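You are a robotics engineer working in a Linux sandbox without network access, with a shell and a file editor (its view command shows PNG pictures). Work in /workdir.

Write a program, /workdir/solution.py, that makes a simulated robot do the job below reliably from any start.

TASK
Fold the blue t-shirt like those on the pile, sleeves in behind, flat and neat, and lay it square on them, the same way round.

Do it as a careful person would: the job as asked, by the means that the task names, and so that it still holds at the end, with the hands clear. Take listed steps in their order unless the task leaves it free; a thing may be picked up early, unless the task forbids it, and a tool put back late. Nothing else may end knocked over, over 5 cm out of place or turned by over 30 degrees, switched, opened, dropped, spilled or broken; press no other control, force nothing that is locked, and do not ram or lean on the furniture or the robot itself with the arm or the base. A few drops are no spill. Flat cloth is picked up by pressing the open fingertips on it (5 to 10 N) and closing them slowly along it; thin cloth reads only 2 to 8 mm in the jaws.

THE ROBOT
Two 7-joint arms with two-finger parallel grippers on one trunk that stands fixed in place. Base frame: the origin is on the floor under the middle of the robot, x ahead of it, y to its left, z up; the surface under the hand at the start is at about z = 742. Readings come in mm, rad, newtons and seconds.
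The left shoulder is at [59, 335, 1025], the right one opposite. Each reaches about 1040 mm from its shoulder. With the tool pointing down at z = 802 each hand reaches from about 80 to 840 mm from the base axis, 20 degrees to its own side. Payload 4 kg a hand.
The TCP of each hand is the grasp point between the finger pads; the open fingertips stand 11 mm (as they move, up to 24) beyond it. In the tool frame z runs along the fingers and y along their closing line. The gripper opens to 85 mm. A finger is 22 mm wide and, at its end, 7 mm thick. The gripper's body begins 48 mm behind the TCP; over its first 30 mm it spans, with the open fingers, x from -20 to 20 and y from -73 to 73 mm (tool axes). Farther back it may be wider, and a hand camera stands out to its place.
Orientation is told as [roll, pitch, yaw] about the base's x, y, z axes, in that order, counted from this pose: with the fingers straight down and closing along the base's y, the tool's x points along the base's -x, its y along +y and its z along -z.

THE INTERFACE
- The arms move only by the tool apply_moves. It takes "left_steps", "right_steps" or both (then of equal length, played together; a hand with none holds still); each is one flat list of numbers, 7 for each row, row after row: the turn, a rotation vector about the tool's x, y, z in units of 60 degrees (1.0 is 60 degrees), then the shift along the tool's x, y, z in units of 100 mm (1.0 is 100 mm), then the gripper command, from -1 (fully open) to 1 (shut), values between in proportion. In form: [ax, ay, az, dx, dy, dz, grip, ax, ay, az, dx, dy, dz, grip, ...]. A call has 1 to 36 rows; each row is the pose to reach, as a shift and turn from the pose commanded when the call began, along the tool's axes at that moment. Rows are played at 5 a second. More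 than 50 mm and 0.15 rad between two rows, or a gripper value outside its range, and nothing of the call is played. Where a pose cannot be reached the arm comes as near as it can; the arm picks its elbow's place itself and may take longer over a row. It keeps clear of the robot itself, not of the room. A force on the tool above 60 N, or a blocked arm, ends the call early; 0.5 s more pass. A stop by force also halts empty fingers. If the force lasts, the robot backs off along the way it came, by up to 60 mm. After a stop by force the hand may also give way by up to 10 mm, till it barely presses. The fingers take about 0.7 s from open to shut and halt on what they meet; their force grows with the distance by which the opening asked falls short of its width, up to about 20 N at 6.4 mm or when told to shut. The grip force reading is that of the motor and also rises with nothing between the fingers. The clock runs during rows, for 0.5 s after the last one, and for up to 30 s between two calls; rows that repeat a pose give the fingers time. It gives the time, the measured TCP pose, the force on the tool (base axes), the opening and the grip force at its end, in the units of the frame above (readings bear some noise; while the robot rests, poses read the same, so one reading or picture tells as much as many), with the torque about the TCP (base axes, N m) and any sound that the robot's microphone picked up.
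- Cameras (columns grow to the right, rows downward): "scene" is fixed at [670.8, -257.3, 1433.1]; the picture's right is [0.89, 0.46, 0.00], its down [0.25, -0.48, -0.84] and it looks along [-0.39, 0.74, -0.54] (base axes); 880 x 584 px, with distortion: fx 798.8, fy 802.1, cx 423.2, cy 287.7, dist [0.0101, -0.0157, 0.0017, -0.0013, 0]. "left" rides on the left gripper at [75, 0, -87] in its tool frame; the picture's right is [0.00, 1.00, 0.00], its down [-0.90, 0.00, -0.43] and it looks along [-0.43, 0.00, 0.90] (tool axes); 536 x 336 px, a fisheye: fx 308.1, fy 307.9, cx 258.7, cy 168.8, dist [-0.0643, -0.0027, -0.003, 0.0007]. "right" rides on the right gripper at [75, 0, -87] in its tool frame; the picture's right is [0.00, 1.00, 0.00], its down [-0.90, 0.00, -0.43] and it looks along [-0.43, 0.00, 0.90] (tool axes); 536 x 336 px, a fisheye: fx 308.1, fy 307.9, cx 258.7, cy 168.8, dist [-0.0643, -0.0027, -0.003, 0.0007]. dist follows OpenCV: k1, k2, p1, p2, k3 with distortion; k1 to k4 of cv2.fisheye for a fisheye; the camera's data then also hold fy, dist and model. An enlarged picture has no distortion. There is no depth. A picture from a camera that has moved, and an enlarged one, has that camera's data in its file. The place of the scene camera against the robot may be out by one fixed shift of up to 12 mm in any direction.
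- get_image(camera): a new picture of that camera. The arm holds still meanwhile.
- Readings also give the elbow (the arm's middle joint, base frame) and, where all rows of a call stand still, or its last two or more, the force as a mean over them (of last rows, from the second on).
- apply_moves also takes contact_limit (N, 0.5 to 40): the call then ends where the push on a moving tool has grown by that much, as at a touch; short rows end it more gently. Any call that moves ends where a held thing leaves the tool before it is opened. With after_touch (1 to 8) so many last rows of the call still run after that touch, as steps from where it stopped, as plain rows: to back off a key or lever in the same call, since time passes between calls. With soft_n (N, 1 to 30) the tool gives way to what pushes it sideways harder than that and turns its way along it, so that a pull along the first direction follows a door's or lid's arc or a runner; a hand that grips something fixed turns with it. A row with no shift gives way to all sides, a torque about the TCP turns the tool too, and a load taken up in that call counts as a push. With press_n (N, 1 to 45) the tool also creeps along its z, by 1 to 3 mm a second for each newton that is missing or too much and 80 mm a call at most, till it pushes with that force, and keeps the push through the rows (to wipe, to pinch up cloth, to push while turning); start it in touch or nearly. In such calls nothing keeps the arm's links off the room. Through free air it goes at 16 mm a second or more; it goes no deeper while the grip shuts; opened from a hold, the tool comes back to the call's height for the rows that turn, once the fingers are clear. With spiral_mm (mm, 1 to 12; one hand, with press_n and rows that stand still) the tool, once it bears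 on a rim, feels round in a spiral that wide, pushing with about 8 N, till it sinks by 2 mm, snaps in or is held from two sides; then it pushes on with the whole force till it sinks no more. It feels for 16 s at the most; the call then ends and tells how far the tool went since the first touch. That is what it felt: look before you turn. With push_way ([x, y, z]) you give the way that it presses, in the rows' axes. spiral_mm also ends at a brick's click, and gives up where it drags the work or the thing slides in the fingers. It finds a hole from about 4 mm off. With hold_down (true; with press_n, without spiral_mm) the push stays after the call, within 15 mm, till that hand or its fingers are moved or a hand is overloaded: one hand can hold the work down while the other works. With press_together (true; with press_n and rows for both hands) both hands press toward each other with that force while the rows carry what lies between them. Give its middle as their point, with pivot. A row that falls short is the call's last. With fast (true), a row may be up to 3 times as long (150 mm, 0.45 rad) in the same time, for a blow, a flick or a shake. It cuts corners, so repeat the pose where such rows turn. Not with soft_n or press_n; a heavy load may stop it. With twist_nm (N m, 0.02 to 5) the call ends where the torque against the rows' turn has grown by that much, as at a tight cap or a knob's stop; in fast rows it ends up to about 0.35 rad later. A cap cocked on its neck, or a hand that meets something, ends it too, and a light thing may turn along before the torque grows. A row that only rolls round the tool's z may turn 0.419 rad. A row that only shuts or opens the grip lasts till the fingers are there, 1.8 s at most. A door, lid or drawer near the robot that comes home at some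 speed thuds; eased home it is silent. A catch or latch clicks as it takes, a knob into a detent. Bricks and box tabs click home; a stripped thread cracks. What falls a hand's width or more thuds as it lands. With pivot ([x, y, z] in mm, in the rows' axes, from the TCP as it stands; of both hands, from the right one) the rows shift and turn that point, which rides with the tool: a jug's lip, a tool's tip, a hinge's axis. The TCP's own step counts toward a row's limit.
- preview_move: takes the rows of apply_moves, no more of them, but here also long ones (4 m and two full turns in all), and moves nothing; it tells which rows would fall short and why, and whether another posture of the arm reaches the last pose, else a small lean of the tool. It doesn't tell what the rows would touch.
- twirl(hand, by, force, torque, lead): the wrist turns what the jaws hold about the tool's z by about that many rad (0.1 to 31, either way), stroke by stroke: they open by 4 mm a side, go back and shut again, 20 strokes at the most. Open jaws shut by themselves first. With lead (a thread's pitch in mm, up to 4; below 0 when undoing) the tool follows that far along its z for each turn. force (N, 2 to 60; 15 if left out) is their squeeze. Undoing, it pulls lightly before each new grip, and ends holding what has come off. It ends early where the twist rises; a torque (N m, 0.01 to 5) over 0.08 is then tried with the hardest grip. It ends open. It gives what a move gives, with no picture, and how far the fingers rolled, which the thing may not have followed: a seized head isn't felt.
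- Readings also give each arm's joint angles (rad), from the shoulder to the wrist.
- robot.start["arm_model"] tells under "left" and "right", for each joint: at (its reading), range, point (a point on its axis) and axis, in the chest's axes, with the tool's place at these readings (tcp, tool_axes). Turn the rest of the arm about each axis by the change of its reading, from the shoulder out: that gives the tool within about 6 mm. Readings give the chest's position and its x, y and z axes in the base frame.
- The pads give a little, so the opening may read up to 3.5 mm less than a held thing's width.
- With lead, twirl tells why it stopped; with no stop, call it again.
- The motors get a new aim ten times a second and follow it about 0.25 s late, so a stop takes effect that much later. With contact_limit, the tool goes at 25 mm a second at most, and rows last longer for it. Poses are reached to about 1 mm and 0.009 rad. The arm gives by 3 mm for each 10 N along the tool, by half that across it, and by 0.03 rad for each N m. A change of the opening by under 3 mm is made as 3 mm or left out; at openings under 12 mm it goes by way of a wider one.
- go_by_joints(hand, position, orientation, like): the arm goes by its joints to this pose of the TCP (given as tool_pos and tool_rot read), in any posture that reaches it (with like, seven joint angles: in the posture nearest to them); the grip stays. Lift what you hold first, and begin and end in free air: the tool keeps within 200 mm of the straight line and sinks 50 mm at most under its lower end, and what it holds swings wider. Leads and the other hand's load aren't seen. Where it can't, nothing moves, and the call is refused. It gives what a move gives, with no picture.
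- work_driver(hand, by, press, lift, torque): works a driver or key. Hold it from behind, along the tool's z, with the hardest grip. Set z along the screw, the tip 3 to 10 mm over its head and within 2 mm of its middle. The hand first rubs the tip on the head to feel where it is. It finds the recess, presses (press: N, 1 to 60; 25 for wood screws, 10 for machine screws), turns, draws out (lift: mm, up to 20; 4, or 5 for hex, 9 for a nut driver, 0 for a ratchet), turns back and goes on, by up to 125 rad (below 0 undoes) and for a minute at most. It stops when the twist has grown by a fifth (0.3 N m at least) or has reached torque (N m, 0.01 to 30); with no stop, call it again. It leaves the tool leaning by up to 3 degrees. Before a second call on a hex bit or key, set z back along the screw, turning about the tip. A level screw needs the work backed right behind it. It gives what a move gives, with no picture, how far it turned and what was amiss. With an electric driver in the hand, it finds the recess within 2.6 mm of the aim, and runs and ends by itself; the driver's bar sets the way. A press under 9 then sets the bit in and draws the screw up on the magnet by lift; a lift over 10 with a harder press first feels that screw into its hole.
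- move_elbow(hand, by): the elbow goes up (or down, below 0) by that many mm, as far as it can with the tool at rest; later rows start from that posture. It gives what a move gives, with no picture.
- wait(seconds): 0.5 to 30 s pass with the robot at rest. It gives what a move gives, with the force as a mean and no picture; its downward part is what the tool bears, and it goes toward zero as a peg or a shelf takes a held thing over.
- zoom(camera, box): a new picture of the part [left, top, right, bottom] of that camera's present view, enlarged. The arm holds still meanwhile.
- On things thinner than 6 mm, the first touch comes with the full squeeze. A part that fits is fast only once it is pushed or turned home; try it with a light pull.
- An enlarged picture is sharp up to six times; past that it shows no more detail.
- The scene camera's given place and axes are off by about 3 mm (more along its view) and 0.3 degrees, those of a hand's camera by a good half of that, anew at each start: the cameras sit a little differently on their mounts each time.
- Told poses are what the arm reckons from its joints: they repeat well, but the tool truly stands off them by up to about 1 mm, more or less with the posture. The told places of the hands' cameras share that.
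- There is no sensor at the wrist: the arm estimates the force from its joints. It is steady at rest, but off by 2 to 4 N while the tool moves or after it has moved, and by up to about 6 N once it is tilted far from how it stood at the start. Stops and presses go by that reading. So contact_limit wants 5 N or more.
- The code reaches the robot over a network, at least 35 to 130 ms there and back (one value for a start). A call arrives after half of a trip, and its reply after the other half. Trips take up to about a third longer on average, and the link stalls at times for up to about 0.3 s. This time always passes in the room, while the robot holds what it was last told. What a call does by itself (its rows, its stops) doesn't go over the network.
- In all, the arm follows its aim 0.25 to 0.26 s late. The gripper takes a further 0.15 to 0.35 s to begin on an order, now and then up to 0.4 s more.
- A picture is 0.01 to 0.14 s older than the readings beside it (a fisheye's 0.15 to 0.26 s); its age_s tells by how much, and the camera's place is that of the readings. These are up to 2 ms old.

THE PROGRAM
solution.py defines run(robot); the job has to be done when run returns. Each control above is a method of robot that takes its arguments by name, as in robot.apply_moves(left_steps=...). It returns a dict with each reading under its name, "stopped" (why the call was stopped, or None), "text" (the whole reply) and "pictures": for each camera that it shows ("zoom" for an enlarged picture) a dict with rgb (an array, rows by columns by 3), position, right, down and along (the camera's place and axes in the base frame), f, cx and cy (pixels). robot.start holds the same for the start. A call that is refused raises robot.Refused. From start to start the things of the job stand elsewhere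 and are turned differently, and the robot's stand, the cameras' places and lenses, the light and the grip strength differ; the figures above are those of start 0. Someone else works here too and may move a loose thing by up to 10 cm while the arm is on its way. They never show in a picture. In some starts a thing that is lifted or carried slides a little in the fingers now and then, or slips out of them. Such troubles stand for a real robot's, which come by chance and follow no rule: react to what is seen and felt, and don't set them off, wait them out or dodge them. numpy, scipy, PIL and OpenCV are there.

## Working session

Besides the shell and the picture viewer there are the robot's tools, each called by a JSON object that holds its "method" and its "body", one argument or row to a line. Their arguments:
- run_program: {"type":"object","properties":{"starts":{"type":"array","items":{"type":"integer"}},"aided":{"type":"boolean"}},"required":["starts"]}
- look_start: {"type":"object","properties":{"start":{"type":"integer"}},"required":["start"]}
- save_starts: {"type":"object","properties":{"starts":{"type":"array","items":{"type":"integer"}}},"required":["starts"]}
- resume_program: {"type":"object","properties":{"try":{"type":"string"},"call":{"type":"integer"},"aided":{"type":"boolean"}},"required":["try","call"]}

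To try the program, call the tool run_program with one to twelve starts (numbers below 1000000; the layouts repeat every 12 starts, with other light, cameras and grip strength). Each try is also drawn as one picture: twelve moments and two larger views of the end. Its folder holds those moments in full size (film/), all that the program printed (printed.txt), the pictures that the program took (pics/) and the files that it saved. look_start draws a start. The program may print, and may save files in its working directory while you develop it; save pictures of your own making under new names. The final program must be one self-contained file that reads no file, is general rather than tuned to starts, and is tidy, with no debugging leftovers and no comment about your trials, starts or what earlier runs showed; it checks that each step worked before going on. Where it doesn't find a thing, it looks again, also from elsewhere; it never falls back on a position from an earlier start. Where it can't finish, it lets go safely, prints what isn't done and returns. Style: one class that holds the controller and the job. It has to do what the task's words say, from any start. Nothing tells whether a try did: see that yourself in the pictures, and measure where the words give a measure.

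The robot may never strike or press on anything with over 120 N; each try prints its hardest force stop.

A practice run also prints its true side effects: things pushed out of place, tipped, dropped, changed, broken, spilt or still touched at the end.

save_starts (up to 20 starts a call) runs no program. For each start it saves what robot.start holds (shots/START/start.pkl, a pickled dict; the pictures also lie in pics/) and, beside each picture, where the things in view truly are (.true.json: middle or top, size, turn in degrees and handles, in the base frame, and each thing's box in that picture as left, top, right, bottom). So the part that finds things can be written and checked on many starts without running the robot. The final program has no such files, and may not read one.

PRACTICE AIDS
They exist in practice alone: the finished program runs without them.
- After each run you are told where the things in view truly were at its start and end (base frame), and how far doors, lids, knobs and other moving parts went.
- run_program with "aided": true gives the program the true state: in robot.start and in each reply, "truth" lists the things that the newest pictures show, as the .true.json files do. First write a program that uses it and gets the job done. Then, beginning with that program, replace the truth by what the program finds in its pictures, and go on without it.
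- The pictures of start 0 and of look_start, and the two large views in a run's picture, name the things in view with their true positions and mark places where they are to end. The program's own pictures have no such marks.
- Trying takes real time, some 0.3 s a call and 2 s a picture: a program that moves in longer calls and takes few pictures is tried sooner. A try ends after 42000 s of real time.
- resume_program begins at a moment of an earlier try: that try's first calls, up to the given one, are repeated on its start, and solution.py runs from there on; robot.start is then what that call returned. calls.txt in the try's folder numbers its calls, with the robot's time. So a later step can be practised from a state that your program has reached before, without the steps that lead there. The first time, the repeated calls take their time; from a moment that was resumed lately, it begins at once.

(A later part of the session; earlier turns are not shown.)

```bash
cd /workdir; sed -n 1,480p dev/core.py
```

```text
"""Spreads the loose t-shirt, folds it like those on the pile and lays it on them.

Lengths are in mm and angles in degrees, in the base frame. A hand's pose is the vector
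[x, y, z of the fingertips, heading of its camera side, lean towards x, lean towards y, gap].
"""
import cv2
import numpy as np
from scipy.ndimage import binary_fill_holes, map_coordinates
from scipy.optimize import minimize
from scipy.spatial.distance import cdist
from scipy.spatial.transform import Rotation

TABLE = 742.0
HANDS = ("left", "right")
SIDE = {"left": 1, "right": -1}
OTHER = {"left": "right", "right": "left"}
DOWN = np.diag([-1.0, 1.0, -1.0])
UPPER_ARM, FOREARM, HAND = 421.0, 314.0, 334.0
OPEN = 85.0
INSET = 55.0  # how far inside its long edges the folded strip is pinched
CORNERS = np.array([(1, 1), (1, -1), (-1, -1), (-1, 1)])

# The top view of the table: the place of its first cell and the size of a cell.
ORIGIN, CELL = np.array([100.0, -1400.0]), 2.5
GRID = ORIGIN + CELL * np.stack(np.mgrid[:440, :1120], -1)

# Half the outline of the spread shirt: from the hem towards the collar, and to one side.
HEM, ARMPIT, CUFF, SLEEVE, SHOULDER, COLLAR = np.array(
    [(0, 230), (372, 230), (385, 290), (536, 357), (595, 230), (640, 80)], float)
HALF = np.array([HEM, ARMPIT, CUFF, SLEEVE, SHOULDER, COLLAR, (620, 0)])
EMBLEM = np.array([450.0, 0.0])
OUTLINE = np.vstack([HALF, HALF[-2::-1] * [1, -1]])


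def unit(v):
    return np.asarray(v, float) / (np.linalg.norm(v) + 1e-9)


def way(angle):
    return np.array([np.cos(np.radians(angle)), np.sin(np.radians(angle))])


def bearing(v):
    return np.degrees(np.arctan2(v[1], v[0]))


def wrap(angle, period=360):
    return (angle + period / 2) % period - period / 2


def axes(angle):
    """Rows: the direction `angle` and the one to its left."""
    return np.array([way(angle), way(angle + 90)])


def pose(xy=None, z=None, heading=None, lean=None, gap=None):
    """A pose in which whatever is left out stays as it was."""
    xy, lean = ((None, None) if v is None else v for v in (xy, lean))
    return np.array([*xy, z, heading, *lean, gap], float)


def finger_length(gap):
    """How far the fingertips stand beyond the TCP."""
    return np.sqrt(57.15 ** 2 - (gap / 2 - 5) ** 2) - 32.4


def fingers_for(lean):
    """The direction of the fingers at one or more leans."""
    size = np.radians(np.linalg.norm(lean, axis=-1, keepdims=True))
    return np.concatenate([np.radians(lean) * np.sinc(size / np.pi), -np.cos(size)], -1)


def disc(radius):
    size = 2 * round(radius / CELL) + 1
    return cv2.getStructuringElement(cv2.MORPH_ELLIPSE, (size, size))


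def grown(mask, radius):
    change = cv2.dilate if radius > 0 else cv2.erode
    return change(mask.astype(np.uint8), disc(abs(radius))) > 0


def blobs(mask, least=2500):
    """The connected parts of a top view that cover `least` square mm, largest first."""
    count, labels, stats, _ = cv2.connectedComponentsWithStats(mask.astype(np.uint8))
    order = sorted(range(1, count), key=lambda i: -stats[i, cv2.CC_STAT_AREA])
    return [labels == i for i in order if stats[i, cv2.CC_STAT_AREA] * CELL ** 2 > least]


def area(mask):
    return mask.sum() * CELL ** 2


def rim(mask):
    found, _ = cv2.findContours(mask.astype(np.uint8), cv2.RETR_EXTERNAL, cv2.CHAIN_APPROX_NONE)
    return ORIGIN + CELL * max(found, key=len)[:, 0, ::-1]


def drawn(polygon):
    cells = np.round((polygon - ORIGIN) / CELL)[:, ::-1].astype(np.int32)
    return cv2.fillPoly(np.zeros(GRID.shape[:2], np.uint8), [cells], 1) > 0


def box(centre, angle, size):
    return drawn(centre + CORNERS * size / 2 @ axes(angle))


def depth_in(mask):
    """A function that tells how far points lie inside a shape; outside it is negative."""
    inside, outside = (cv2.distanceTransform(m.astype(np.uint8), cv2.DIST_L2, 5) for m in (mask, ~mask))
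    field = CELL * (inside - outside)
    return lambda points: map_coordinates(field, ((points - ORIGIN) / CELL).T, order=1, mode="nearest")


def descend(cost, start, step, rounds):
    simplex = np.vstack([start, start + np.diag(step)])
    return minimize(cost, start, method="Nelder-Mead",
                    options={"initial_simplex": simplex, "maxiter": rounds, "xatol": 0.2, "fatol": 1e-3})


def rectangle(mask, about):
    """Centre, angle (within 45 degrees of `about`) and size of the rectangle round a shape."""
    points = rim(mask)
    angle = about + wrap(cv2.minAreaRect(points.astype(np.float32))[2] - about, 90)
    local = points @ axes(angle).T
    return (local.min(0) + local.max(0)) / 2 @ axes(angle), angle, np.ptp(local, axis=0)


def corner(mask, point):
    """Where to pinch the corner of a shape at `point`, and the bearing of its inside."""
    points = GRID[mask]
    inward = unit(points[np.linalg.norm(points - point, axis=1) < 45].mean(0) - point)
    return point + 13 * inward, bearing(inward)


def top_view(picture, z):
    """A fisheye picture as seen from above at height z, and which cells of that it shows."""
    rgb = picture["rgb"]
    rays = np.dstack([GRID, np.full(GRID.shape[:2], z)]) - picture["position"]
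    x, y, depth = (rays.astype(np.float32) @ np.float32(picture[k]) for k in ("right", "down", "along"))
    radius = np.hypot(x, y) + 1e-6
    angle = np.arctan2(radius, depth)
    scale = angle * np.polyval(np.float32([*picture["dist"][::-1], 1]), angle ** 2) / radius
    column = np.float32(np.where(angle < 1.2, picture["cx"] + picture["f"] * x * scale, -9))
    row = np.float32(picture["cy"] + picture["fy"] * y * scale)
    fingers = (rgb.max(2) < 70) & ~is_blue(rgb)
    fingers[:int(0.58 * len(rgb))] = False
    fingers = cv2.morphologyEx(fingers.astype(np.uint8), cv2.MORPH_OPEN, np.ones((5, 5)))
    fingers = cv2.morphologyEx(fingers, cv2.MORPH_CLOSE, np.ones((11, 11)))
    clear = 255 - 255 * cv2.dilate(fingers, np.ones((9, 9)))
    return (cv2.remap(rgb, column, row, cv2.INTER_LINEAR).astype(np.float32),
            cv2.remap(clear, column, row, cv2.INTER_LINEAR) == 255)


def is_blue(rgb):
    red, _, blue = np.moveaxis(np.float32(rgb), -1, 0)
    return blue - red > 0.06 * (blue + red) + 4


def is_yellow(rgb):
    red, green, blue = np.moveaxis(rgb, -1, 0)
    return (blue < 0.55 * green) & (green > 0.7 * red) & (green > 70)


class Trouble(Exception):
    """A step did not work out; the job goes on from a fresh look."""


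class Folder:
    def __init__(self, robot):
        self.robot = robot
        self.reading = robot.start
        chest = np.array(robot.start["chest position"])
        self.shoulder = {h: chest + [60, 330 * SIDE[h], 0] for h in HANDS}
        self.pose, self.frame = {}, {}
        self.table = np.ones(GRID.shape[:2], bool)
        self.near = 200.0
        self.middle = 0.0
        self.chance = np.random.default_rng(0)
        self.size, self.top = np.array([350.0, 275.0]), TABLE + 35

    # ------------------------------------------------------------------ moving

    def arm_line(self, hand, point, fingers):
        """Elbow and wrist of an arm with its fingertips at `point`, and whether it can stand so."""
        wrist = point - HAND * fingers - self.shoulder[hand]
        span, level = np.linalg.norm(wrist, axis=-1), np.hypot(wrist[..., 0], wrist[..., 1])
        bend = (span ** 2 + FOREARM ** 2 - UPPER_ARM ** 2) / (2 * span * FOREARM)
        rise = np.arctan2(wrist[..., 2], level) - np.arccos(np.clip(bend, -1, 1))
        forearm = np.stack([*(wrist[..., :2].T * np.cos(rise) / level), np.sin(rise)], -1)
        good = (span > 290) & (span < 712) & (level > 150) & (np.sum(forearm * fingers, axis=-1) > -0.28)
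        wrist = wrist + self.shoulder[hand]
        return wrist - FOREARM * forearm, wrist, good

    def lean_to_reach(self, hand, point, lean, towards, most=100):
        """The nearest lean to `lean`, changed in the direction `towards`, that reaches the point."""
        leans = lean + np.array(sorted(np.arange(-45.0, most), key=abs))[:, None] * towards
        good = self.arm_line(hand, point, fingers_for(leans))[2]
        return leans[np.argmax(good)] if good.any() else None

    def arm_points(self, hand, p):
        """Points along the middle of an arm, from its post to its hand and camera."""
        fingers = fingers_for(p[4:6])
        elbow, wrist, _ = self.arm_line(hand, p[:3], fingers)
        camera = p[:3] - 110 * fingers + [*(60 * way(p[3])), 0]
        joints = [self.shoulder[hand] - [0, 0, 280], self.shoulder[hand], elbow, wrist, p[:3] - 90 * fingers, camera]
        return np.vstack([np.linspace(a, b, 7) for a, b in zip(joints, joints[1:])])

    def outward(self, hand, xy):
        return unit(xy[:2] - self.shoulder[hand][:2])

    def tool_frame(self, hand, p):
        lean = self.lean_to_reach(hand, p[:3], p[4:6], self.outward(hand, p))
        if lean is None:
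            raise Trouble(f"the {hand} hand cannot reach {np.round(p[:3])}")
        turn = (Rotation.from_rotvec([lean[1], -lean[0], 0], degrees=True)
                * Rotation.from_euler("z", p[3] + 180, degrees=True)).as_matrix() @ DOWN
        return p[:3] - finger_length(p[6]) * turn[:, 2], turn

    def take_pose_from_reading(self, hand, gap):
        tcp = np.array(self.reading[hand + "_tool_pos"])
        turn = Rotation.from_euler("xyz", self.reading[hand + "_tool_rot"]).as_matrix() @ DOWN
        lean = unit(turn[:2, 2]) * np.degrees(np.arccos(np.clip(-turn[2, 2], -1, 1)))
        upright = Rotation.from_rotvec([-lean[1], lean[0], 0], degrees=True).as_matrix() @ turn
        out = bearing(self.outward(hand, tcp))
        heading = out + wrap(bearing(upright[:, 0]) - out)
        self.frame[hand] = tcp, turn
        self.pose[hand] = np.array([*(tcp + finger_length(gap) * turn[:, 2]), heading, *lean, gap])

    def rows_for(self, start, end, speed, least):
        """Tool frames and gaps, at even times, along the straight way between poses."""
        def at(share):
            poses = {h: start[h] + share * (end[h] - start[h]) for h in start}
            return {h: (*self.tool_frame(h, p), p[6]) for h, p in poses.items()}

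        shares = np.linspace(0, 1, 13)
        samples = [at(share) for share in shares]
        effort = np.cumsum([0] + [
            max(max(np.linalg.norm(a[h][0] - b[h][0]) / speed,
                    Rotation.from_matrix(a[h][1].T @ b[h][1]).magnitude() / 1.1, 1e-3) for h in a)
            for a, b in zip(samples, samples[1:])])
        count = max(least, int(np.ceil(5 * effort[-1] - 0.1)))
        return [at(s) for s in np.interp(np.arange(1, count + 1) / count * effort[-1], effort, shares)]

    def move(self, *legs, speed=400.0, **options):
        """Plays legs, each {hand: pose} with an optional "speed" and least number of "rows".

        Returns whether all of it was played.
        """
        now = {h: self.pose[h] for h in HANDS if any(h in leg for leg in legs)}
        rows = []
        for leg in legs:
            goal = {h: np.where(np.isnan(leg.get(h, pose())), p, leg.get(h, p)) for h, p in now.items()}
            rows += self.rows_for(now, goal, leg.get("speed", speed), leg.get("rows", 1))
            now = goal
        for first in range(0, len(rows), 36):
            steps = dict(options)
            for hand in now:
                tcps, turns, gaps = map(np.array, zip(*(row[hand] for row in rows[first:first + 36])))
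                tcp, turn = self.frame[hand]
                turned = Rotation.from_matrix([np.eye(3), *(turn.T @ turns)])
                if (np.linalg.norm(np.diff([tcp, *tcps], axis=0), axis=1).max() > 49
                        or (turned[:-1].inv() * turned[1:]).magnitude().max() > 0.145):
                    steps["fast"] = True
                steps[hand + "_steps"] = np.c_[turned[1:].as_rotvec(degrees=True) / 60, (tcps - tcp) @ turn / 100,
                                               np.clip(1 - 2 * gaps / OPEN, -1, 1)].ravel().tolist()
                self.frame[hand] = tcps[-1], turns[-1]
            self.reading = self.robot.apply_moves(**steps)
            if self.reading["stopped"] or any("reach" in key for key in self.reading):
                for hand in now:
                    self.take_pose_from_reading(hand, rows[first][hand][2])
                return False
        self.pose.update(now)
        return True

    def carry(self, hands, *legs, **options):
        """A move in which these hands must keep hold of the cloth."""
        if not self.move(*legs, **options):
            raise Trouble("a move with the shirt in hand was cut short")
        if not all(self.holds(h) for h in hands):
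            raise Trouble("the shirt slipped out of the fingers")

    def holds(self, hand):
        return self.reading[hand + "_width"] > 0.7

    def lookout(self, hand, y=None):
        """The pose from which a hand surveys the table; between them the two see all of its depth."""
        y = self.middle + 200 * SIDE[hand] if y is None else y
        x, z, lean = (390, 1270, 17) if hand == "left" else (450, 1330, 31)
        return pose((x + self.near / 2, y), z, 0, (lean, 0), OPEN)

    def take_up_posture(self, hand):
        """Goes by the joints to the lookout, with the elbow up and the wrist in mid range."""
        tcp, turn = self.tool_frame(hand, self.lookout(hand))
        self.reading = self.robot.go_by_joints(
            hand=hand, position=tcp.tolist(), like=[0.25, 0.2, 0.0, 0.9, 0.0, 1.7, 0.0],
            orientation=Rotation.from_matrix(turn @ DOWN).as_euler("xyz").tolist())
        self.take_pose_from_reading(hand, self.reading[hand + "_width"])

    def touching_poses(self, hand, xy, heading, z, give, turn):
        """Poses with both fingertips level at height z, closing across `heading`, each with its awkwardness."""
        out, found = bearing(self.outward(hand, xy)), []
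        for skew in np.linspace(-give, give, 7) if give else (0,):
            own = out + wrap(heading + skew + turn / 2 - out, 180) - turn / 2
            sizes = np.arange(-48.0, 49, 4)
            good = self.arm_line(hand, np.array([*xy, z + 15]), fingers_for(sizes[:, None] * way(own)))[2]
            found += [(abs(size) + 25 * (skew / max(give, 1)) ** 2,
                       pose(xy, z + 11 * np.sin(np.radians(abs(size))), own, size * way(own)))
                      for size in sizes[good]]
        return sorted(found, key=lambda f: f[0])[:40]

    def touching(self, places, z=TABLE, give=70, turn=0.0):
        """The easiest poses in which hands touch their places, each (xy, heading), clear of each other.

        The headings may be off by `give`; `turn` is what the hands will turn by later. None if there are none.
        """
        choices = [self.touching_poses(h, *p, z, give, turn) for h, p in places.items()]
        if not all(choices):
            return None
        if len(places) == 1:
            return {h: choices[0][0][1] for h in places}
        first, second = (np.array([self.arm_points(h, p) for _, p in c]) for h, c in zip(places, choices))
        gaps = cdist(np.vstack(first), np.vstack(second)).reshape(*first.shape[:2], *second.shape[:2]).min(axis=(1, 3))
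        cost = np.add.outer(*([c for c, _ in choice] for choice in choices)) + np.maximum(175 - gaps, 0)
        best = np.unravel_index(np.argmin(cost), cost.shape)
        return {h: c[i][1] for h, c, i in zip(places, choices, best)} if gaps[best] > 115 else None

    def pinch(self, places, gap=40.0, over=70.0):
        """Presses the open fingertips on the cloth at these poses and shuts them along it."""
        if places is None:
            raise Trouble("the cloth is out of reach")
        low = {h: p[2] - 0.5 for h, p in places.items()}
        self.move({h: pose(p[:2], p[2] + over, p[3], p[4:6], gap) for h, p in places.items()},
                  {**{h: pose(z=z + 9) for h, z in low.items()}, "speed": 250},
                  {**{h: pose(z=z) for h, z in low.items()}, "rows": 2})
        for _ in range(8):
            push = {h: self.reading[h + "_wrist_force"][2] for h in places}
            wrong = {h: f for h, f in push.items() if not 4 < f < 15}
            if not wrong:
                break
            self.move({h: pose(z=self.pose[h][2] + np.clip(0.35 * (f - 8), -3, 8)) for h, f in wrong.items()})
        self.move({h: pose(gap=gap / 2) for h in places}, {h: pose(gap=0) for h in places},
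                  {**{h: pose(z=self.pose[h][2] + 10) for h in places}, "rows": 2})
        if not all(self.holds(h) for h in places):
            raise Trouble("a pinch came up empty")

    def let_go(self, hands, away=(0, 0)):
        """Opens the fingers, brushes by `away` over the pinched ridge and goes to the lookouts."""
        self.move({h: pose(gap=26) for h in hands},
                  {**{h: pose(self.pose[h][:2] + away, self.pose[h][2] + 2) for h in hands}, "speed": 100},
                  {h: pose(z=max(self.pose[h][2], TABLE + 150)) for h in hands},
                  {h: self.lookout(h) for h in HANDS})

    # ------------------------------------------------------------------ seeing

    def picture(self, hand):
        return self.robot.get_image(camera=hand)["pictures"][hand]

    def cloth_in(self, pictures, z=TABLE + 3):
        """The cells that every picture which shows them shows as cloth, and those showing the print."""
        views = [top_view(p, z) for p in pictures]
        ring = np.any([seen & is_yellow(rgb) for rgb, seen in views], axis=0)
        cloth = np.any([seen for _, seen in views], axis=0) & self.table
        for rgb, seen in views:
            cloth &= is_blue(rgb) | ~seen
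        cloth = grown(grown(cloth, -3), 3)
        ring &= grown(cloth, 30)
        cloth = binary_fill_holes(grown(grown(cloth | grown(grown(ring, -4), 4), 8), -8))
        return cloth, ring & cloth

    def find_table(self, pictures):
        """The table is the large plain surface ahead; its sides are taken to run along x and y."""
        views = [top_view(p, TABLE) for p in pictures]
        ahead = box((550, 0), 0, (350, 400))
        plain = np.zeros_like(ahead)
        for rgb, seen in views:
            tint = rgb / (rgb.sum(2, keepdims=True) + 1)
            sample = ahead & seen & ~is_blue(rgb)
            plain |= (seen & (np.abs(tint - np.median(tint[sample], axis=0)).sum(2) < 0.07)
                      & (rgb.sum(2) > 0.5 * np.median(rgb[sample].sum(1))))
        top = blobs(grown(grown(plain, -15), 15))[0]
        rows, columns = (np.flatnonzero(n > 0.3 * n.max()) for n in (top.sum(1), top.sum(0)))
        (self.near, self.right), (self.far, self.left) = GRID[rows[0], columns[0]], GRID[rows[-1], columns[-1]]
        self.table = np.zeros_like(top)
        self.table[:rows[-1], columns[0] - 4:columns[-1] + 5] = True

    def fit_pile(self, cloth, starts, free_size=False):
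        """Lays the pile's rectangle on the edges of the cloth, passing over whatever lies against it."""
        depth, along = depth_in(cloth), np.linspace(-0.4, 0.4, 12)[:, None]
        edges = np.vstack([along * [1, 0] + [0, 0.5], along * [1, 0] - [0, 0.5], along * [0, 1] - [0.5, 0],
                           [(0.5, 0.26), (0.5, -0.26)] * 3])

        def cost(p):
            d = depth(p[:2] + edges * (p[3:] if free_size else self.size) @ axes(p[2]))
            return np.mean(np.where(d < 0, -d, np.minimum(d, 12)))

        rough = min((descend(cost, np.r_[s, self.size][:3 + 2 * free_size], [20, 20, 6, 8, 8][:3 + 2 * free_size], 60)
                     for s in starts), key=lambda r: r.fun)
        best = descend(cost, rough.x, np.full(len(rough.x), 4.0), 200)
        if best.fun > 7:
            raise Trouble("the pile is not in view")
        self.pile, self.pile_angle = best.x[:2], best.x[2]
        if free_size:
            self.size = best.x[3:]

    def find_pile(self, pictures):
        """The pile is the rectangle of cloth with the print near its middle."""
        cloth, ring = self.cloth_in(pictures, self.top)
        centres = [GRID[b].mean(0) for b in blobs(grown(ring, 10), 2000)]
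        if not centres:
            raise Trouble("the pile is not in view")
        self.fit_pile(cloth, [(*c, a) for c in centres for a in (-30, 0, 30)])

    def pile_hand(self):
        return "left" if self.pile[1] > self.middle else "right"

    def over_pile(self, hand, shift=0.0):
        """A picture from straight above the pile."""
        x = np.clip(self.pile[0] + 20, 470, 600)
        self.move({hand: pose((x, self.pile[1] + shift), 1310, 0, (21 + (self.pile[0] + 20 - x) / 12, 0), OPEN)})
        return self.picture(hand)

    def measure_pile(self, hand):
        """Height, size and place of the pile, from two views of it."""
        pictures = [self.over_pile(hand, shift) for shift in (-90, 90)]
        self.find_pile(pictures)
        inside = box(self.pile, self.pile_angle, self.size - 50)

        def mismatch(z):
            (a, seen_a), (b, seen_b) = (top_view(p, z) for p in pictures)
            return np.abs(a - b)[inside & seen_a & seen_b].mean()

        rough = min(TABLE + np.arange(10, 100, 10), key=mismatch)
        self.top = min(rough + np.arange(-6, 7, 3), key=mismatch)
        self.fit_pile(self.cloth_in(pictures, self.top)[0], [(*self.pile, self.pile_angle)], free_size=True)

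    def locate_pile(self, hand):
        cloth, _ = self.cloth_in([self.over_pile(hand)], self.top)
        shifts = [(0, 0), *(70 * way(a) for a in range(0, 360, 60))]
        self.fit_pile(cloth, [(*(self.pile + s), self.pile_angle) for s in shifts])

    def pile_shadow(self, pictures):
        """The cells of the table that the pile covers or hides."""
        corners = self.pile + CORNERS * (self.size + 24) / 2 @ axes(self.pile_angle)
        behind = [p["position"][:2] + (corners - p["position"][:2]) * (p["position"][2] - TABLE) / (p["position"][2] - self.top)
                  for p in pictures]
        return drawn(cv2.convexHull(np.float32(np.vstack([corners, *behind])))[:, 0])

    def see_shirt(self, hands=HANDS):
        """The loose shirt's shape on the table, and its print."""
        pictures = [self.picture(h) for h in hands]
        cloth, ring = self.cloth_in(pictures)
        found = blobs(cloth & ~self.pile_shadow(pictures))
        if not found:
            raise Trouble("the shirt is not in view")
        return found[0], ring & found[0]

    def fit_outline(self, shape, ring):
        """Lays the shirt's outline on a shape: middle of the hem, bearing of the collar, share covered."""
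        points, waist, spot = rim(shape)[::4], np.array([340.0, 0.0]), np.array([650.0, 0.0])
        depth = depth_in(drawn(OUTLINE - waist + spot))
        centre = points.mean(0)
        emblem = GRID[ring].mean(0) if area(ring) > 1500 else None

        def cost(p):
            d = depth((points - p[:2]) @ axes(p[2]).T + spot)
            astray = 0 if emblem is None else np.linalg.norm((emblem - p[:2]) @ axes(p[2]).T + waist - EMBLEM)
            return np.mean(np.log1p((d / 12) ** 2) + np.maximum(-d - 10, 0) / 12) + astray / 100

        step = [25, 25, 5]
        rough = sorted((descend(cost, np.array([*centre, a]), step, 25) for a in range(0, 360, 20)), key=lambda r: r.fun)
        best = min((descend(cost, r.x, step, 100) for r in rough[:4]), key=lambda r: r.fun).x
        hem, angle = best[:2] - waist[0] * way(best[2]), wrap(best[2])
        placed = drawn(hem + OUTLINE @ axes(angle))
        return hem, angle, (placed & shape).sum() / (placed | shape).sum()

    # ------------------------------------------------------------------ making room

    def within_reach(self, pile, angle):
        """Whether both hands get to where they hold the shirt when its collar comes down on the pile."""
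```

```bash
cd /workdir; sed -n 480,780p dev/core.py; cat dev/hooks.py
```

```text
        """Whether both hands get to where they hold the shirt when its collar comes down on the pile."""
        holds = pile + np.array([(self.size[0] / 2, SIDE[h] * (self.size[1] / 2 - INSET)) for h in HANDS]) @ axes(angle)
        return all(np.linalg.norm([*xy, self.top + self.size[0]] - self.shoulder[h]) < 945 for h, xy in zip(HANDS, holds))

    def half_width(self, angle):
        return np.abs(axes(angle)[:, 1]) @ self.size / 2

    def plan_room(self, shape):
        """Chooses where the pile stands meanwhile, and where beside it the shirt is folded."""
        self.side = 1 if GRID[shape][:, 1].mean() > self.pile[1] else -1
        edge = self.left if self.side > 0 else -self.right
        self.home = self.pile, self.pile_angle
        plans = []
        for pile, angle in [self.home] + [(np.array([x, y]), 0.0) for x in (self.pile[0], max(self.near + 200, 440))
                                          for y in np.arange(self.right + 120, self.left - 119, 10)]:
            middle = max(self.side * pile[1] + self.half_width(angle) + 345, min(40, edge - 340))
            if middle <= edge - 340 and self.within_reach(pile, angle):
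                shift = np.abs(pile - self.pile)
                plans.append((shift.sum() + 150 * np.count_nonzero(shift) + 4 * max(middle - 240, 0), middle, pile, angle))
        if not plans:
            raise Trouble("there is no room to spread the shirt")
        _, middle, *self.station = min(plans, key=lambda p: p[0])
        self.middle = self.side * middle

    def push_pile(self, goal, angle, close=15.0):
        """Slides the pile to a place by pushing its sides with the open fingers."""
        for _ in range(6):
            missing = (goal - self.pile) @ axes(angle).T
            if np.abs(missing).max() < close and abs(self.pile_angle - angle) < 12:
                return
            k = int(np.argmax(np.abs(missing)))
            along = axes(angle)[k] * np.sign(missing[k])
            skew = np.radians(abs(self.pile_angle - angle))
            start = self.pile - along * (self.size[k] / 2 / np.cos(skew) + 46 * np.tan(skew) + 35)
            end = self.pile + along * (abs(missing[k]) - self.size[k] / 2 - 10)
            hand = "left" if start[1] + end[1] > 0 else "right"
            touch = self.touching({hand: (start, bearing(along))}, give=0)
            if touch is None:
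                raise Trouble("the pile is out of reach")
            heading, lean = touch[hand][3], touch[hand][4:6]
            self.move({OTHER[hand]: self.lookout(OTHER[hand], -SIDE[hand] * 450),
                       hand: pose(start, self.top + 140, heading, lean if lean.any() else 12 * along, OPEN)},
                      {hand: pose(z=self.top + 15)})
            if self.move({hand: pose(z=TABLE + 10)}, contact_limit=10):
                self.move({hand: pose(end), "speed": 120}, {hand: pose(end - 25 * along), "speed": 120})
                self.pile, self.pile_angle = self.pile + along * abs(missing[k]), angle
            self.move({hand: pose(z=self.top + 150)})
            self.locate_pile(hand)
        raise Trouble("the pile does not slide into place")

    # ------------------------------------------------------------------ spreading

    def lane(self, hand):
        """From which y to which a hand can trail the shirt towards its own side."""
        edge = self.pile[1] + self.side * self.half_width(self.pile_angle)
        low, high = sorted(SIDE[hand] * np.array([edge, self.left if self.side > 0 else self.right]))
        start = max(low + 50, -230)
        return SIDE[hand] * start, SIDE[hand] * min(start + 660, high - 40)

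    def trail(self, hand):
        """Hangs the shirt from one hand and trails it out on the table; returns the corner at its far end."""
        side, other, x = SIDE[hand], OTHER[hand], 520 + (self.near - 180) / 2
        start, end = self.lane(hand)
        self.carry([hand], {hand: pose(z=self.pose[hand][2] + 200)},
                   {hand: pose((x, start), TABLE + 820, lean=(0, 0)), other: self.lookout(other, start - side * 400)},
                   {"rows": 2}, {hand: pose((x, 0.75 * start + 0.25 * end), TABLE + 580)},
                   {hand: pose((x, end), TABLE + 130), other: self.lookout(other, start + side * 60)})
        shape, _ = self.see_shirt([other])
        points = rim(shape & (side * GRID[..., 1] < side * end - 150))
        return corner(shape, points[np.argmax(np.linalg.norm(points - self.pose[hand][:2], axis=1))])

    def span(self):
        return np.linalg.norm(self.pose["left"][:3] - self.pose["right"][:3])

    def facing(self):
        """The direction across the line between the hands."""
        return wrap(bearing(self.pose["left"][:2] - self.pose["right"][:2]) - 90)

    def abreast(self, centre, z, width, angle=0.0):
        """A leg that holds the shirt's edge across the direction `angle` without twisting it."""
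        turn = wrap(angle - self.facing())
        return {h: pose(centre + SIDE[h] * width / 2 * way(angle + 90), z, self.pose[h][3] + turn, (0, 0)) for h in HANDS}

    def stretch(self, centre, z, width):
        """Widens the hold until the held edge is taut; returns the width at which it just is."""
        for _ in range(12):
            pull = (self.reading["right_wrist_force"][1] - self.reading["left_wrist_force"][1]) / 2
            if pull > 3.3:
                return width - (pull - 1.5) / 0.3
            if width > 790:
                break
            width += 22
            self.carry(HANDS, self.abreast(centre, z, width))
        return width

    def farthest(self, width, z):
        """How far ahead the hands can hold the shirt at height z."""
        return min(self.far - 45, *(s[0] + np.sqrt(985 ** 2 - (self.middle + SIDE[h] * width / 2 - s[1]) ** 2 - (z - s[2]) ** 2)
                                    for h, s in self.shoulder.items()))

    def hang(self, height):
        """Lifts the shirt clear of the table with both hands and pulls its upper edge taut."""
        width, z = self.span(), TABLE + height
        centre = np.array([self.farthest(width, z) - 90, self.middle])
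        self.carry(HANDS, self.abreast(centre - (70, 0), TABLE + 0.6 * height, width - 50),
                   self.abreast(centre, z, width - 25), self.abreast(centre, z, width))
        return self.stretch(centre, z, width)

    def lay_out(self, width, length, end, height=10):
        """Lays the hanging shirt on the table, drawing it towards the robot as far as x = end."""
        y, z = self.middle, TABLE + length + 20
        start = min(end + length + 50, self.farthest(width, z))
        self.carry(HANDS, {**self.abreast((start, y), z, width), "speed": 200}, {"rows": 2},
                   self.abreast((start - 40, y), min(z - 50, TABLE + start - end - 70), width),
                   self.abreast((end + 55, y), TABLE + height + 30, width),
                   {**self.abreast((end, y), TABLE + height, width), "speed": 200}, speed=350)

    def lay_from_corners(self):
        """Lays out the shirt held by two neighbouring corners; their distance tells how long it hangs."""
        width = self.hang(720)
        self.lay_out(width, np.interp(width, (440, 530, 600, 680), (630, 690, 690, 560)), max(self.near + 15, 200))
        self.let_go(HANDS)

    def take_up(self, shape):
        """Pinches an outlying bit of the crumpled shirt with the hand that has room to trail it."""
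        points = rim(shape)[::3]
        outlying = np.linalg.norm(points - points.mean(0), axis=1) + self.chance.normal(0, 8, len(points))
        for hand in sorted(HANDS, key=lambda h: -SIDE[h] * np.diff(self.lane(h))[0]):
            effort = np.linalg.norm(points - self.shoulder[hand][:2], axis=1)
            point = points[np.argmax(outlying - np.maximum(np.abs(effort - 520) - 170, 0))]
            places = self.touching({hand: corner(shape, point)})
            if places:
                self.pinch(places, over=170)
                return hand
        raise Trouble("the shirt is out of reach")

    def shake_out(self, shape):
        """Finds opposite corners of the shirt by letting it hang, then a third, and lays it out from two."""
        hand = self.take_up(shape)
        other = OTHER[hand]
        for enough in (745, 650, 650, 0):
            tip = self.trail(hand)
            if np.linalg.norm([*tip[0], TABLE] - self.pose[hand][:3]) > enough:
                break
            self.move({hand: pose(z=TABLE + 60)}, {hand: pose(gap=50)},
                      {hand: pose(z=TABLE + 200), other: self.lookout(other, self.pose[other][1] - SIDE[hand] * 400)})
            self.pinch(self.touching({hand: tip}))
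        self.pinch(self.touching({other: tip}))
        self.lay_out(self.hang(600), 500, max(self.near + 40, 260), height=60)
        free = "left" if self.middle > 0 else "right"
        self.move({free: pose(gap=50)}, {free: pose(z=TABLE + 200)}, {free: self.lookout(free, self.middle + 30 * SIDE[free])})
        shape, _ = self.see_shirt([free])
        points = rim(shape & (np.abs(GRID[..., 1] - self.middle) < 300))
        self.pinch(self.touching({free: corner(shape, points[np.argmax(points[:, 0])])}))
        self.lay_from_corners()

    def side_corners(self, shape, hem, angle, side):
        """The hem corner and the sleeve tip on one side of the fitted outline, and how far they are off."""
        points, found, off = rim(shape), [], 0.0
        for own, outwards in ((HEM, (-0.7, 0.7)), (SLEEVE, (0.4, 0.9))):
            place = hem + own * [1, side] @ axes(angle)
            distance = np.linalg.norm(points - place, axis=1)
            best = np.argmax(points @ (np.multiply(outwards, [1, side]) @ axes(angle)) - 0.3 * distance)
            found.append(corner(shape, points[best]))
            off += distance[best]
        return found, off

    def pair(self, left, right, **options):
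        """Poses for pinching two places whose line is then turned to run across in front of the robot."""
        turn = wrap(90 - bearing(left[0] - right[0]))
        return self.touching({"left": left, "right": right}, turn=turn, **options) if abs(turn) < 115 else None

    def best_side(self, shape, hem, angle, face_up):
        """Poses for taking the shirt by one side, if possible so that it comes down face up."""
        choices = []
        for side in (1, -1):
            corners, off = self.side_corners(shape, hem, angle, side)
            for order in (1, -1):
                places = self.pair(*corners[::order])
                if places:
                    choices.append((off + 250 * ((side * order < 0) != face_up), places))
        return min(choices, key=lambda c: c[0])[1] if choices else None

    def fold_line(self, shape, origin, angle, offset, inset=12):
        """Points just inside the ends of a line across a shape, `offset` to the left of `origin`."""
        local = (GRID[shape] - origin) @ axes(angle).T
        along = local[np.abs(local[:, 1] - offset) < 12, 0]
        if not len(along):
            raise Trouble("the shirt is not where it was laid")
        return [origin + np.array([d, offset]) @ axes(angle) for d in (along.min() + inset, along.max() - inset)]

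    def first_fold(self, shape, hem, angle):
        """Poses for pinching the nearer long fold line at the hem and the shoulder, if both lie open."""
        side = 1 if way(angle + 90)[0] < 0 else -1
        ends = self.fold_line(shape, hem, angle, side * (self.size[1] / 2 + 5))
        if np.linalg.norm(ends[0] - ends[1]) > 565:
            return self.pair(*[(end, angle) for end in ends[::-side]], give=20)
        return None

    def spread(self):
        """Lays the shirt out again and again until it lies flat and face up; returns where its first fold is taken."""
        for _ in range(10):
            shape, ring = self.see_shirt()
            hem, angle, fit = self.fit_outline(shape, ring)
            face_up = area(ring) > 1500
            places = fit > 0.83 and face_up and self.first_fold(shape, hem, angle)
            if places:
                return places
            places = fit > 0.7 and self.best_side(shape, hem, angle, face_up)
            if places:
                self.pinch(places)
                self.lay_from_corners()
            else:
                self.shake_out(shape)
        raise Trouble("the shirt does not come to lie flat")

    # ------------------------------------------------------------------ folding

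    def tuck_near_side(self, places):
        """Hangs the shirt from a long fold line and lays it down on the side that hangs in front."""
        self.pinch(places, gap=32)
        self.lay_out(self.hang(540), 500, max(self.near + 35, 355))
        self.let_go(HANDS, away=(-30, 0))

    def tuck_far_side(self):
        """Raises the far fold line like a page, so that the side hangs behind it, and lays it back."""
        shape, ring = self.see_shirt()
        points = rim(shape)
        edge = points[(points[:, 0] < np.percentile(points[:, 0], 3) + 40) & (np.abs(points[:, 1] - self.middle) < 250)]
        slope, x = np.polyfit(edge[:, 1] - self.middle, edge[:, 0], 1)
        angle = bearing((slope, 1))
        ends = self.fold_line(shape, np.array([x, self.middle]), angle, -(self.size[1] + 5))
        self.pinch(self.pair((ends[1], angle), (ends[0], angle), give=20), gap=32)
        centre, across, width = np.mean(ends, axis=0), way(angle - 90), self.span() + 5
        self.carry(HANDS, self.abreast(centre - 215 * across, TABLE + 232, width, angle - 90), {"rows": 3},
                   self.abreast(centre - 35 * across, TABLE + 48, width, angle - 90),
                   {**self.abreast(centre - 8 * across, TABLE + 14, width, angle - 90), "speed": 120}, speed=220)
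        self.let_go(HANDS, away=30 * across)

    def lay_on_pile(self):
        """Takes the strip where it is to be folded across, so that the hem hangs behind, and lays it down."""
        self.locate_pile(self.pile_hand())
        self.push_pile(*self.station, close=30)
        self.move({h: self.lookout(h) for h in HANDS})
        shape, ring = self.see_shirt()
        centre, angle, size = rectangle(shape, 90)
        if (GRID[ring].mean(0) - centre) @ way(angle) < 0:
            angle -= 180
        length = self.size[0] + 15
        fold = centre + (size[0] / 2 - length) * way(angle)
        right, left = self.fold_line(shape, fold, angle + 90, 0, INSET)
        self.pinch(self.touching({"left": (left, angle + 90), "right": (right, angle + 90)},
                                 z=TABLE + 3, give=25, turn=self.pile_angle - angle), gap=36)
        width, along, z = self.span() + 2, way(self.pile_angle), self.top + length + 25
        lifted = np.array([max(fold[0], 540), 0.5 * (fold[1] + 0.6 * length * way(angle)[1])])
        end = self.pile - (self.size[0] / 2 - 8) * along
        start = end + (length + 5) * along
        self.carry(HANDS, {h: pose(self.pose[h][:2] + 0.2 * length * way(angle), TABLE + 0.7 * length) for h in HANDS},
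                   *(self.abreast(lifted + share * (start - lifted), z, width, angle + min(1.5 * share, 1) * (self.pile_angle - angle))
                     for share in np.linspace(0, 1, 7)), {"rows": 5}, speed=250)
        self.carry(HANDS, self.abreast(end + 40 * along, self.top + 50, width, self.pile_angle),
                   {**self.abreast(end, self.top + 18, width, self.pile_angle), "speed": 100}, speed=200)
        self.let_go(HANDS, away=-30 * along)

    # ------------------------------------------------------------------ the job

    def run(self):
        for hand in HANDS:
            self.take_up_posture(hand)
        pictures = [self.picture(h) for h in HANDS]
        self.find_table(pictures)
        self.find_pile(pictures)
        shape, _ = self.see_shirt()
        hand = "left" if self.pile[1] > 0 else "right"
        self.move({OTHER[hand]: self.lookout(OTHER[hand], -SIDE[hand] * 400)})
        self.measure_pile(hand)
        self.plan_room(shape)
        if self.side * (self.station[0][1] - self.pile[1]) < 0:
            self.push_pile(*self.station)
        self.move({h: self.lookout(h) for h in HANDS})
        for _ in range(5):
            try:
                self.tuck_near_side(self.spread())
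                self.tuck_far_side()
                self.lay_on_pile()
                self.push_pile(*self.home, close=25)
                return
            except Trouble as trouble:
                print(trouble)
                self.let_go(HANDS)


def run(robot):
    Folder(robot).run()


# ---- development log
import time as _time, builtins as _b
_log = open("log.txt", "w", buffering=1); _t0 = _time.time(); _n = [0]
def _p(self, *a): _b.print(f"[{_time.time()-_t0:.0f} t={self.reading['time']:.1f}]", *a, file=_log)
def _r(v):
    if isinstance(v, np.ndarray) and v.size > 20: return "mask"
    if isinstance(v, dict): return {k[0]: _r(x) for k, x in v.items()} if "rgb" not in v else "pic"
    if isinstance(v, (tuple, list)): return [_r(x) for x in v]
    if isinstance(v, np.ndarray): return [int(x) for x in v.ravel() if x == x]
    return round(float(v), 2) if isinstance(v, (float, np.floating)) else v
def _wrap(name, after=None):
    f = getattr(Folder, name)
    def g(self, *a, **k):
        if after is None: _p(self, ">", name, *_r(a))
        try: out = f(self, *a, **k)
        except Trouble as e: _p(self, "TROUBLE in", name, e); raise
        if after: after(self, out, *a, **k)
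        return out
    setattr(Folder, name, g)
def _mv(self, out, *a, **k):
    L = self.reading
    _p(self, "  mv", *(f"{h[0]}{_r(self.pose[h])} F{L[h+'_wrist_force'][1]:.0f},{L[h+'_wrist_force'][2]:.0f} w{L[h+'_width']}" for h in HANDS if any(h in l for l in a)), "" if out else ("CUT", L["stopped"], [v for k, v in L.items() if "reach" in k]), L.get("sound", ""))
_last = {}
def _pic(self, out, h): _last[h] = out
def _save(self, shape, polys=(), hands=HANDS):
    vs = [top_view(_last[h], TABLE + 3) for h in hands]; w = [s[..., None] * (1e3 if i == 0 else 1.) for i, (v, s) in enumerate(vs)]
    im = (sum(v * x for (v, s), x in zip(vs, w)) / (sum(w) + 1e-6)).astype(np.uint8)[..., ::-1].copy()
    for P, c in ((rim(shape), (0, 0, 255)), *((p, (0, 255, 0)) for p in polys)): cv2.polylines(im, [np.round((P - ORIGIN) / CELL)[:, ::-1].astype(np.int32)], True, c, 1)
    c = int((self.middle - ORIGIN[1]) / CELL); r = int((self.near - 40 - ORIGIN[0]) / CELL); im = im[r:r + 320, c - 200:c + 200][::-1, ::-1].copy()
    cv2.putText(im, f"{self.reading['time']:.0f}", (2, 14), 0, .5, (0, 0, 255)); cv2.imwrite(f"top_{_n[0]:02d}.png", im)
def _see(self, out, *a): _n[0] += 1; _p(self, "see", _n[0], "area", int(area(out[0]) / 1000), "ring", int(area(out[1]))); _save(self, out[0])
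def _fit(self, out, shape, *a): _p(self, "fit", *_r(out)); _save(self, shape, [out[0] + OUTLINE @ axes(out[1])])
def _pl(self, out, *a, **k): _p(self, "pile", *_r((self.pile, self.pile_angle, self.size, self.top)))
def _plan(self, out): _p(self, "plan", *_r((self.near, self.far, self.right, self.left, self.middle, self.station)))
for _k in "pinch trail shake_out hang lay_out tuck_near_side tuck_far_side lay_on_pile push_pile".split(): _wrap(_k)
for _k, _f in dict(move=_mv, picture=_pic, see_shirt=_see, fit_outline=_fit, find_pile=_pl, measure_pile=_pl, locate_pile=_pl, plan_room=_plan).items(): _wrap(_k, _f)
import os as _os
if _os.environ.get("STOP"):
    def _stop(self, *a): raise SystemExit
    setattr(Folder, _os.environ["STOP"], _stop)
```

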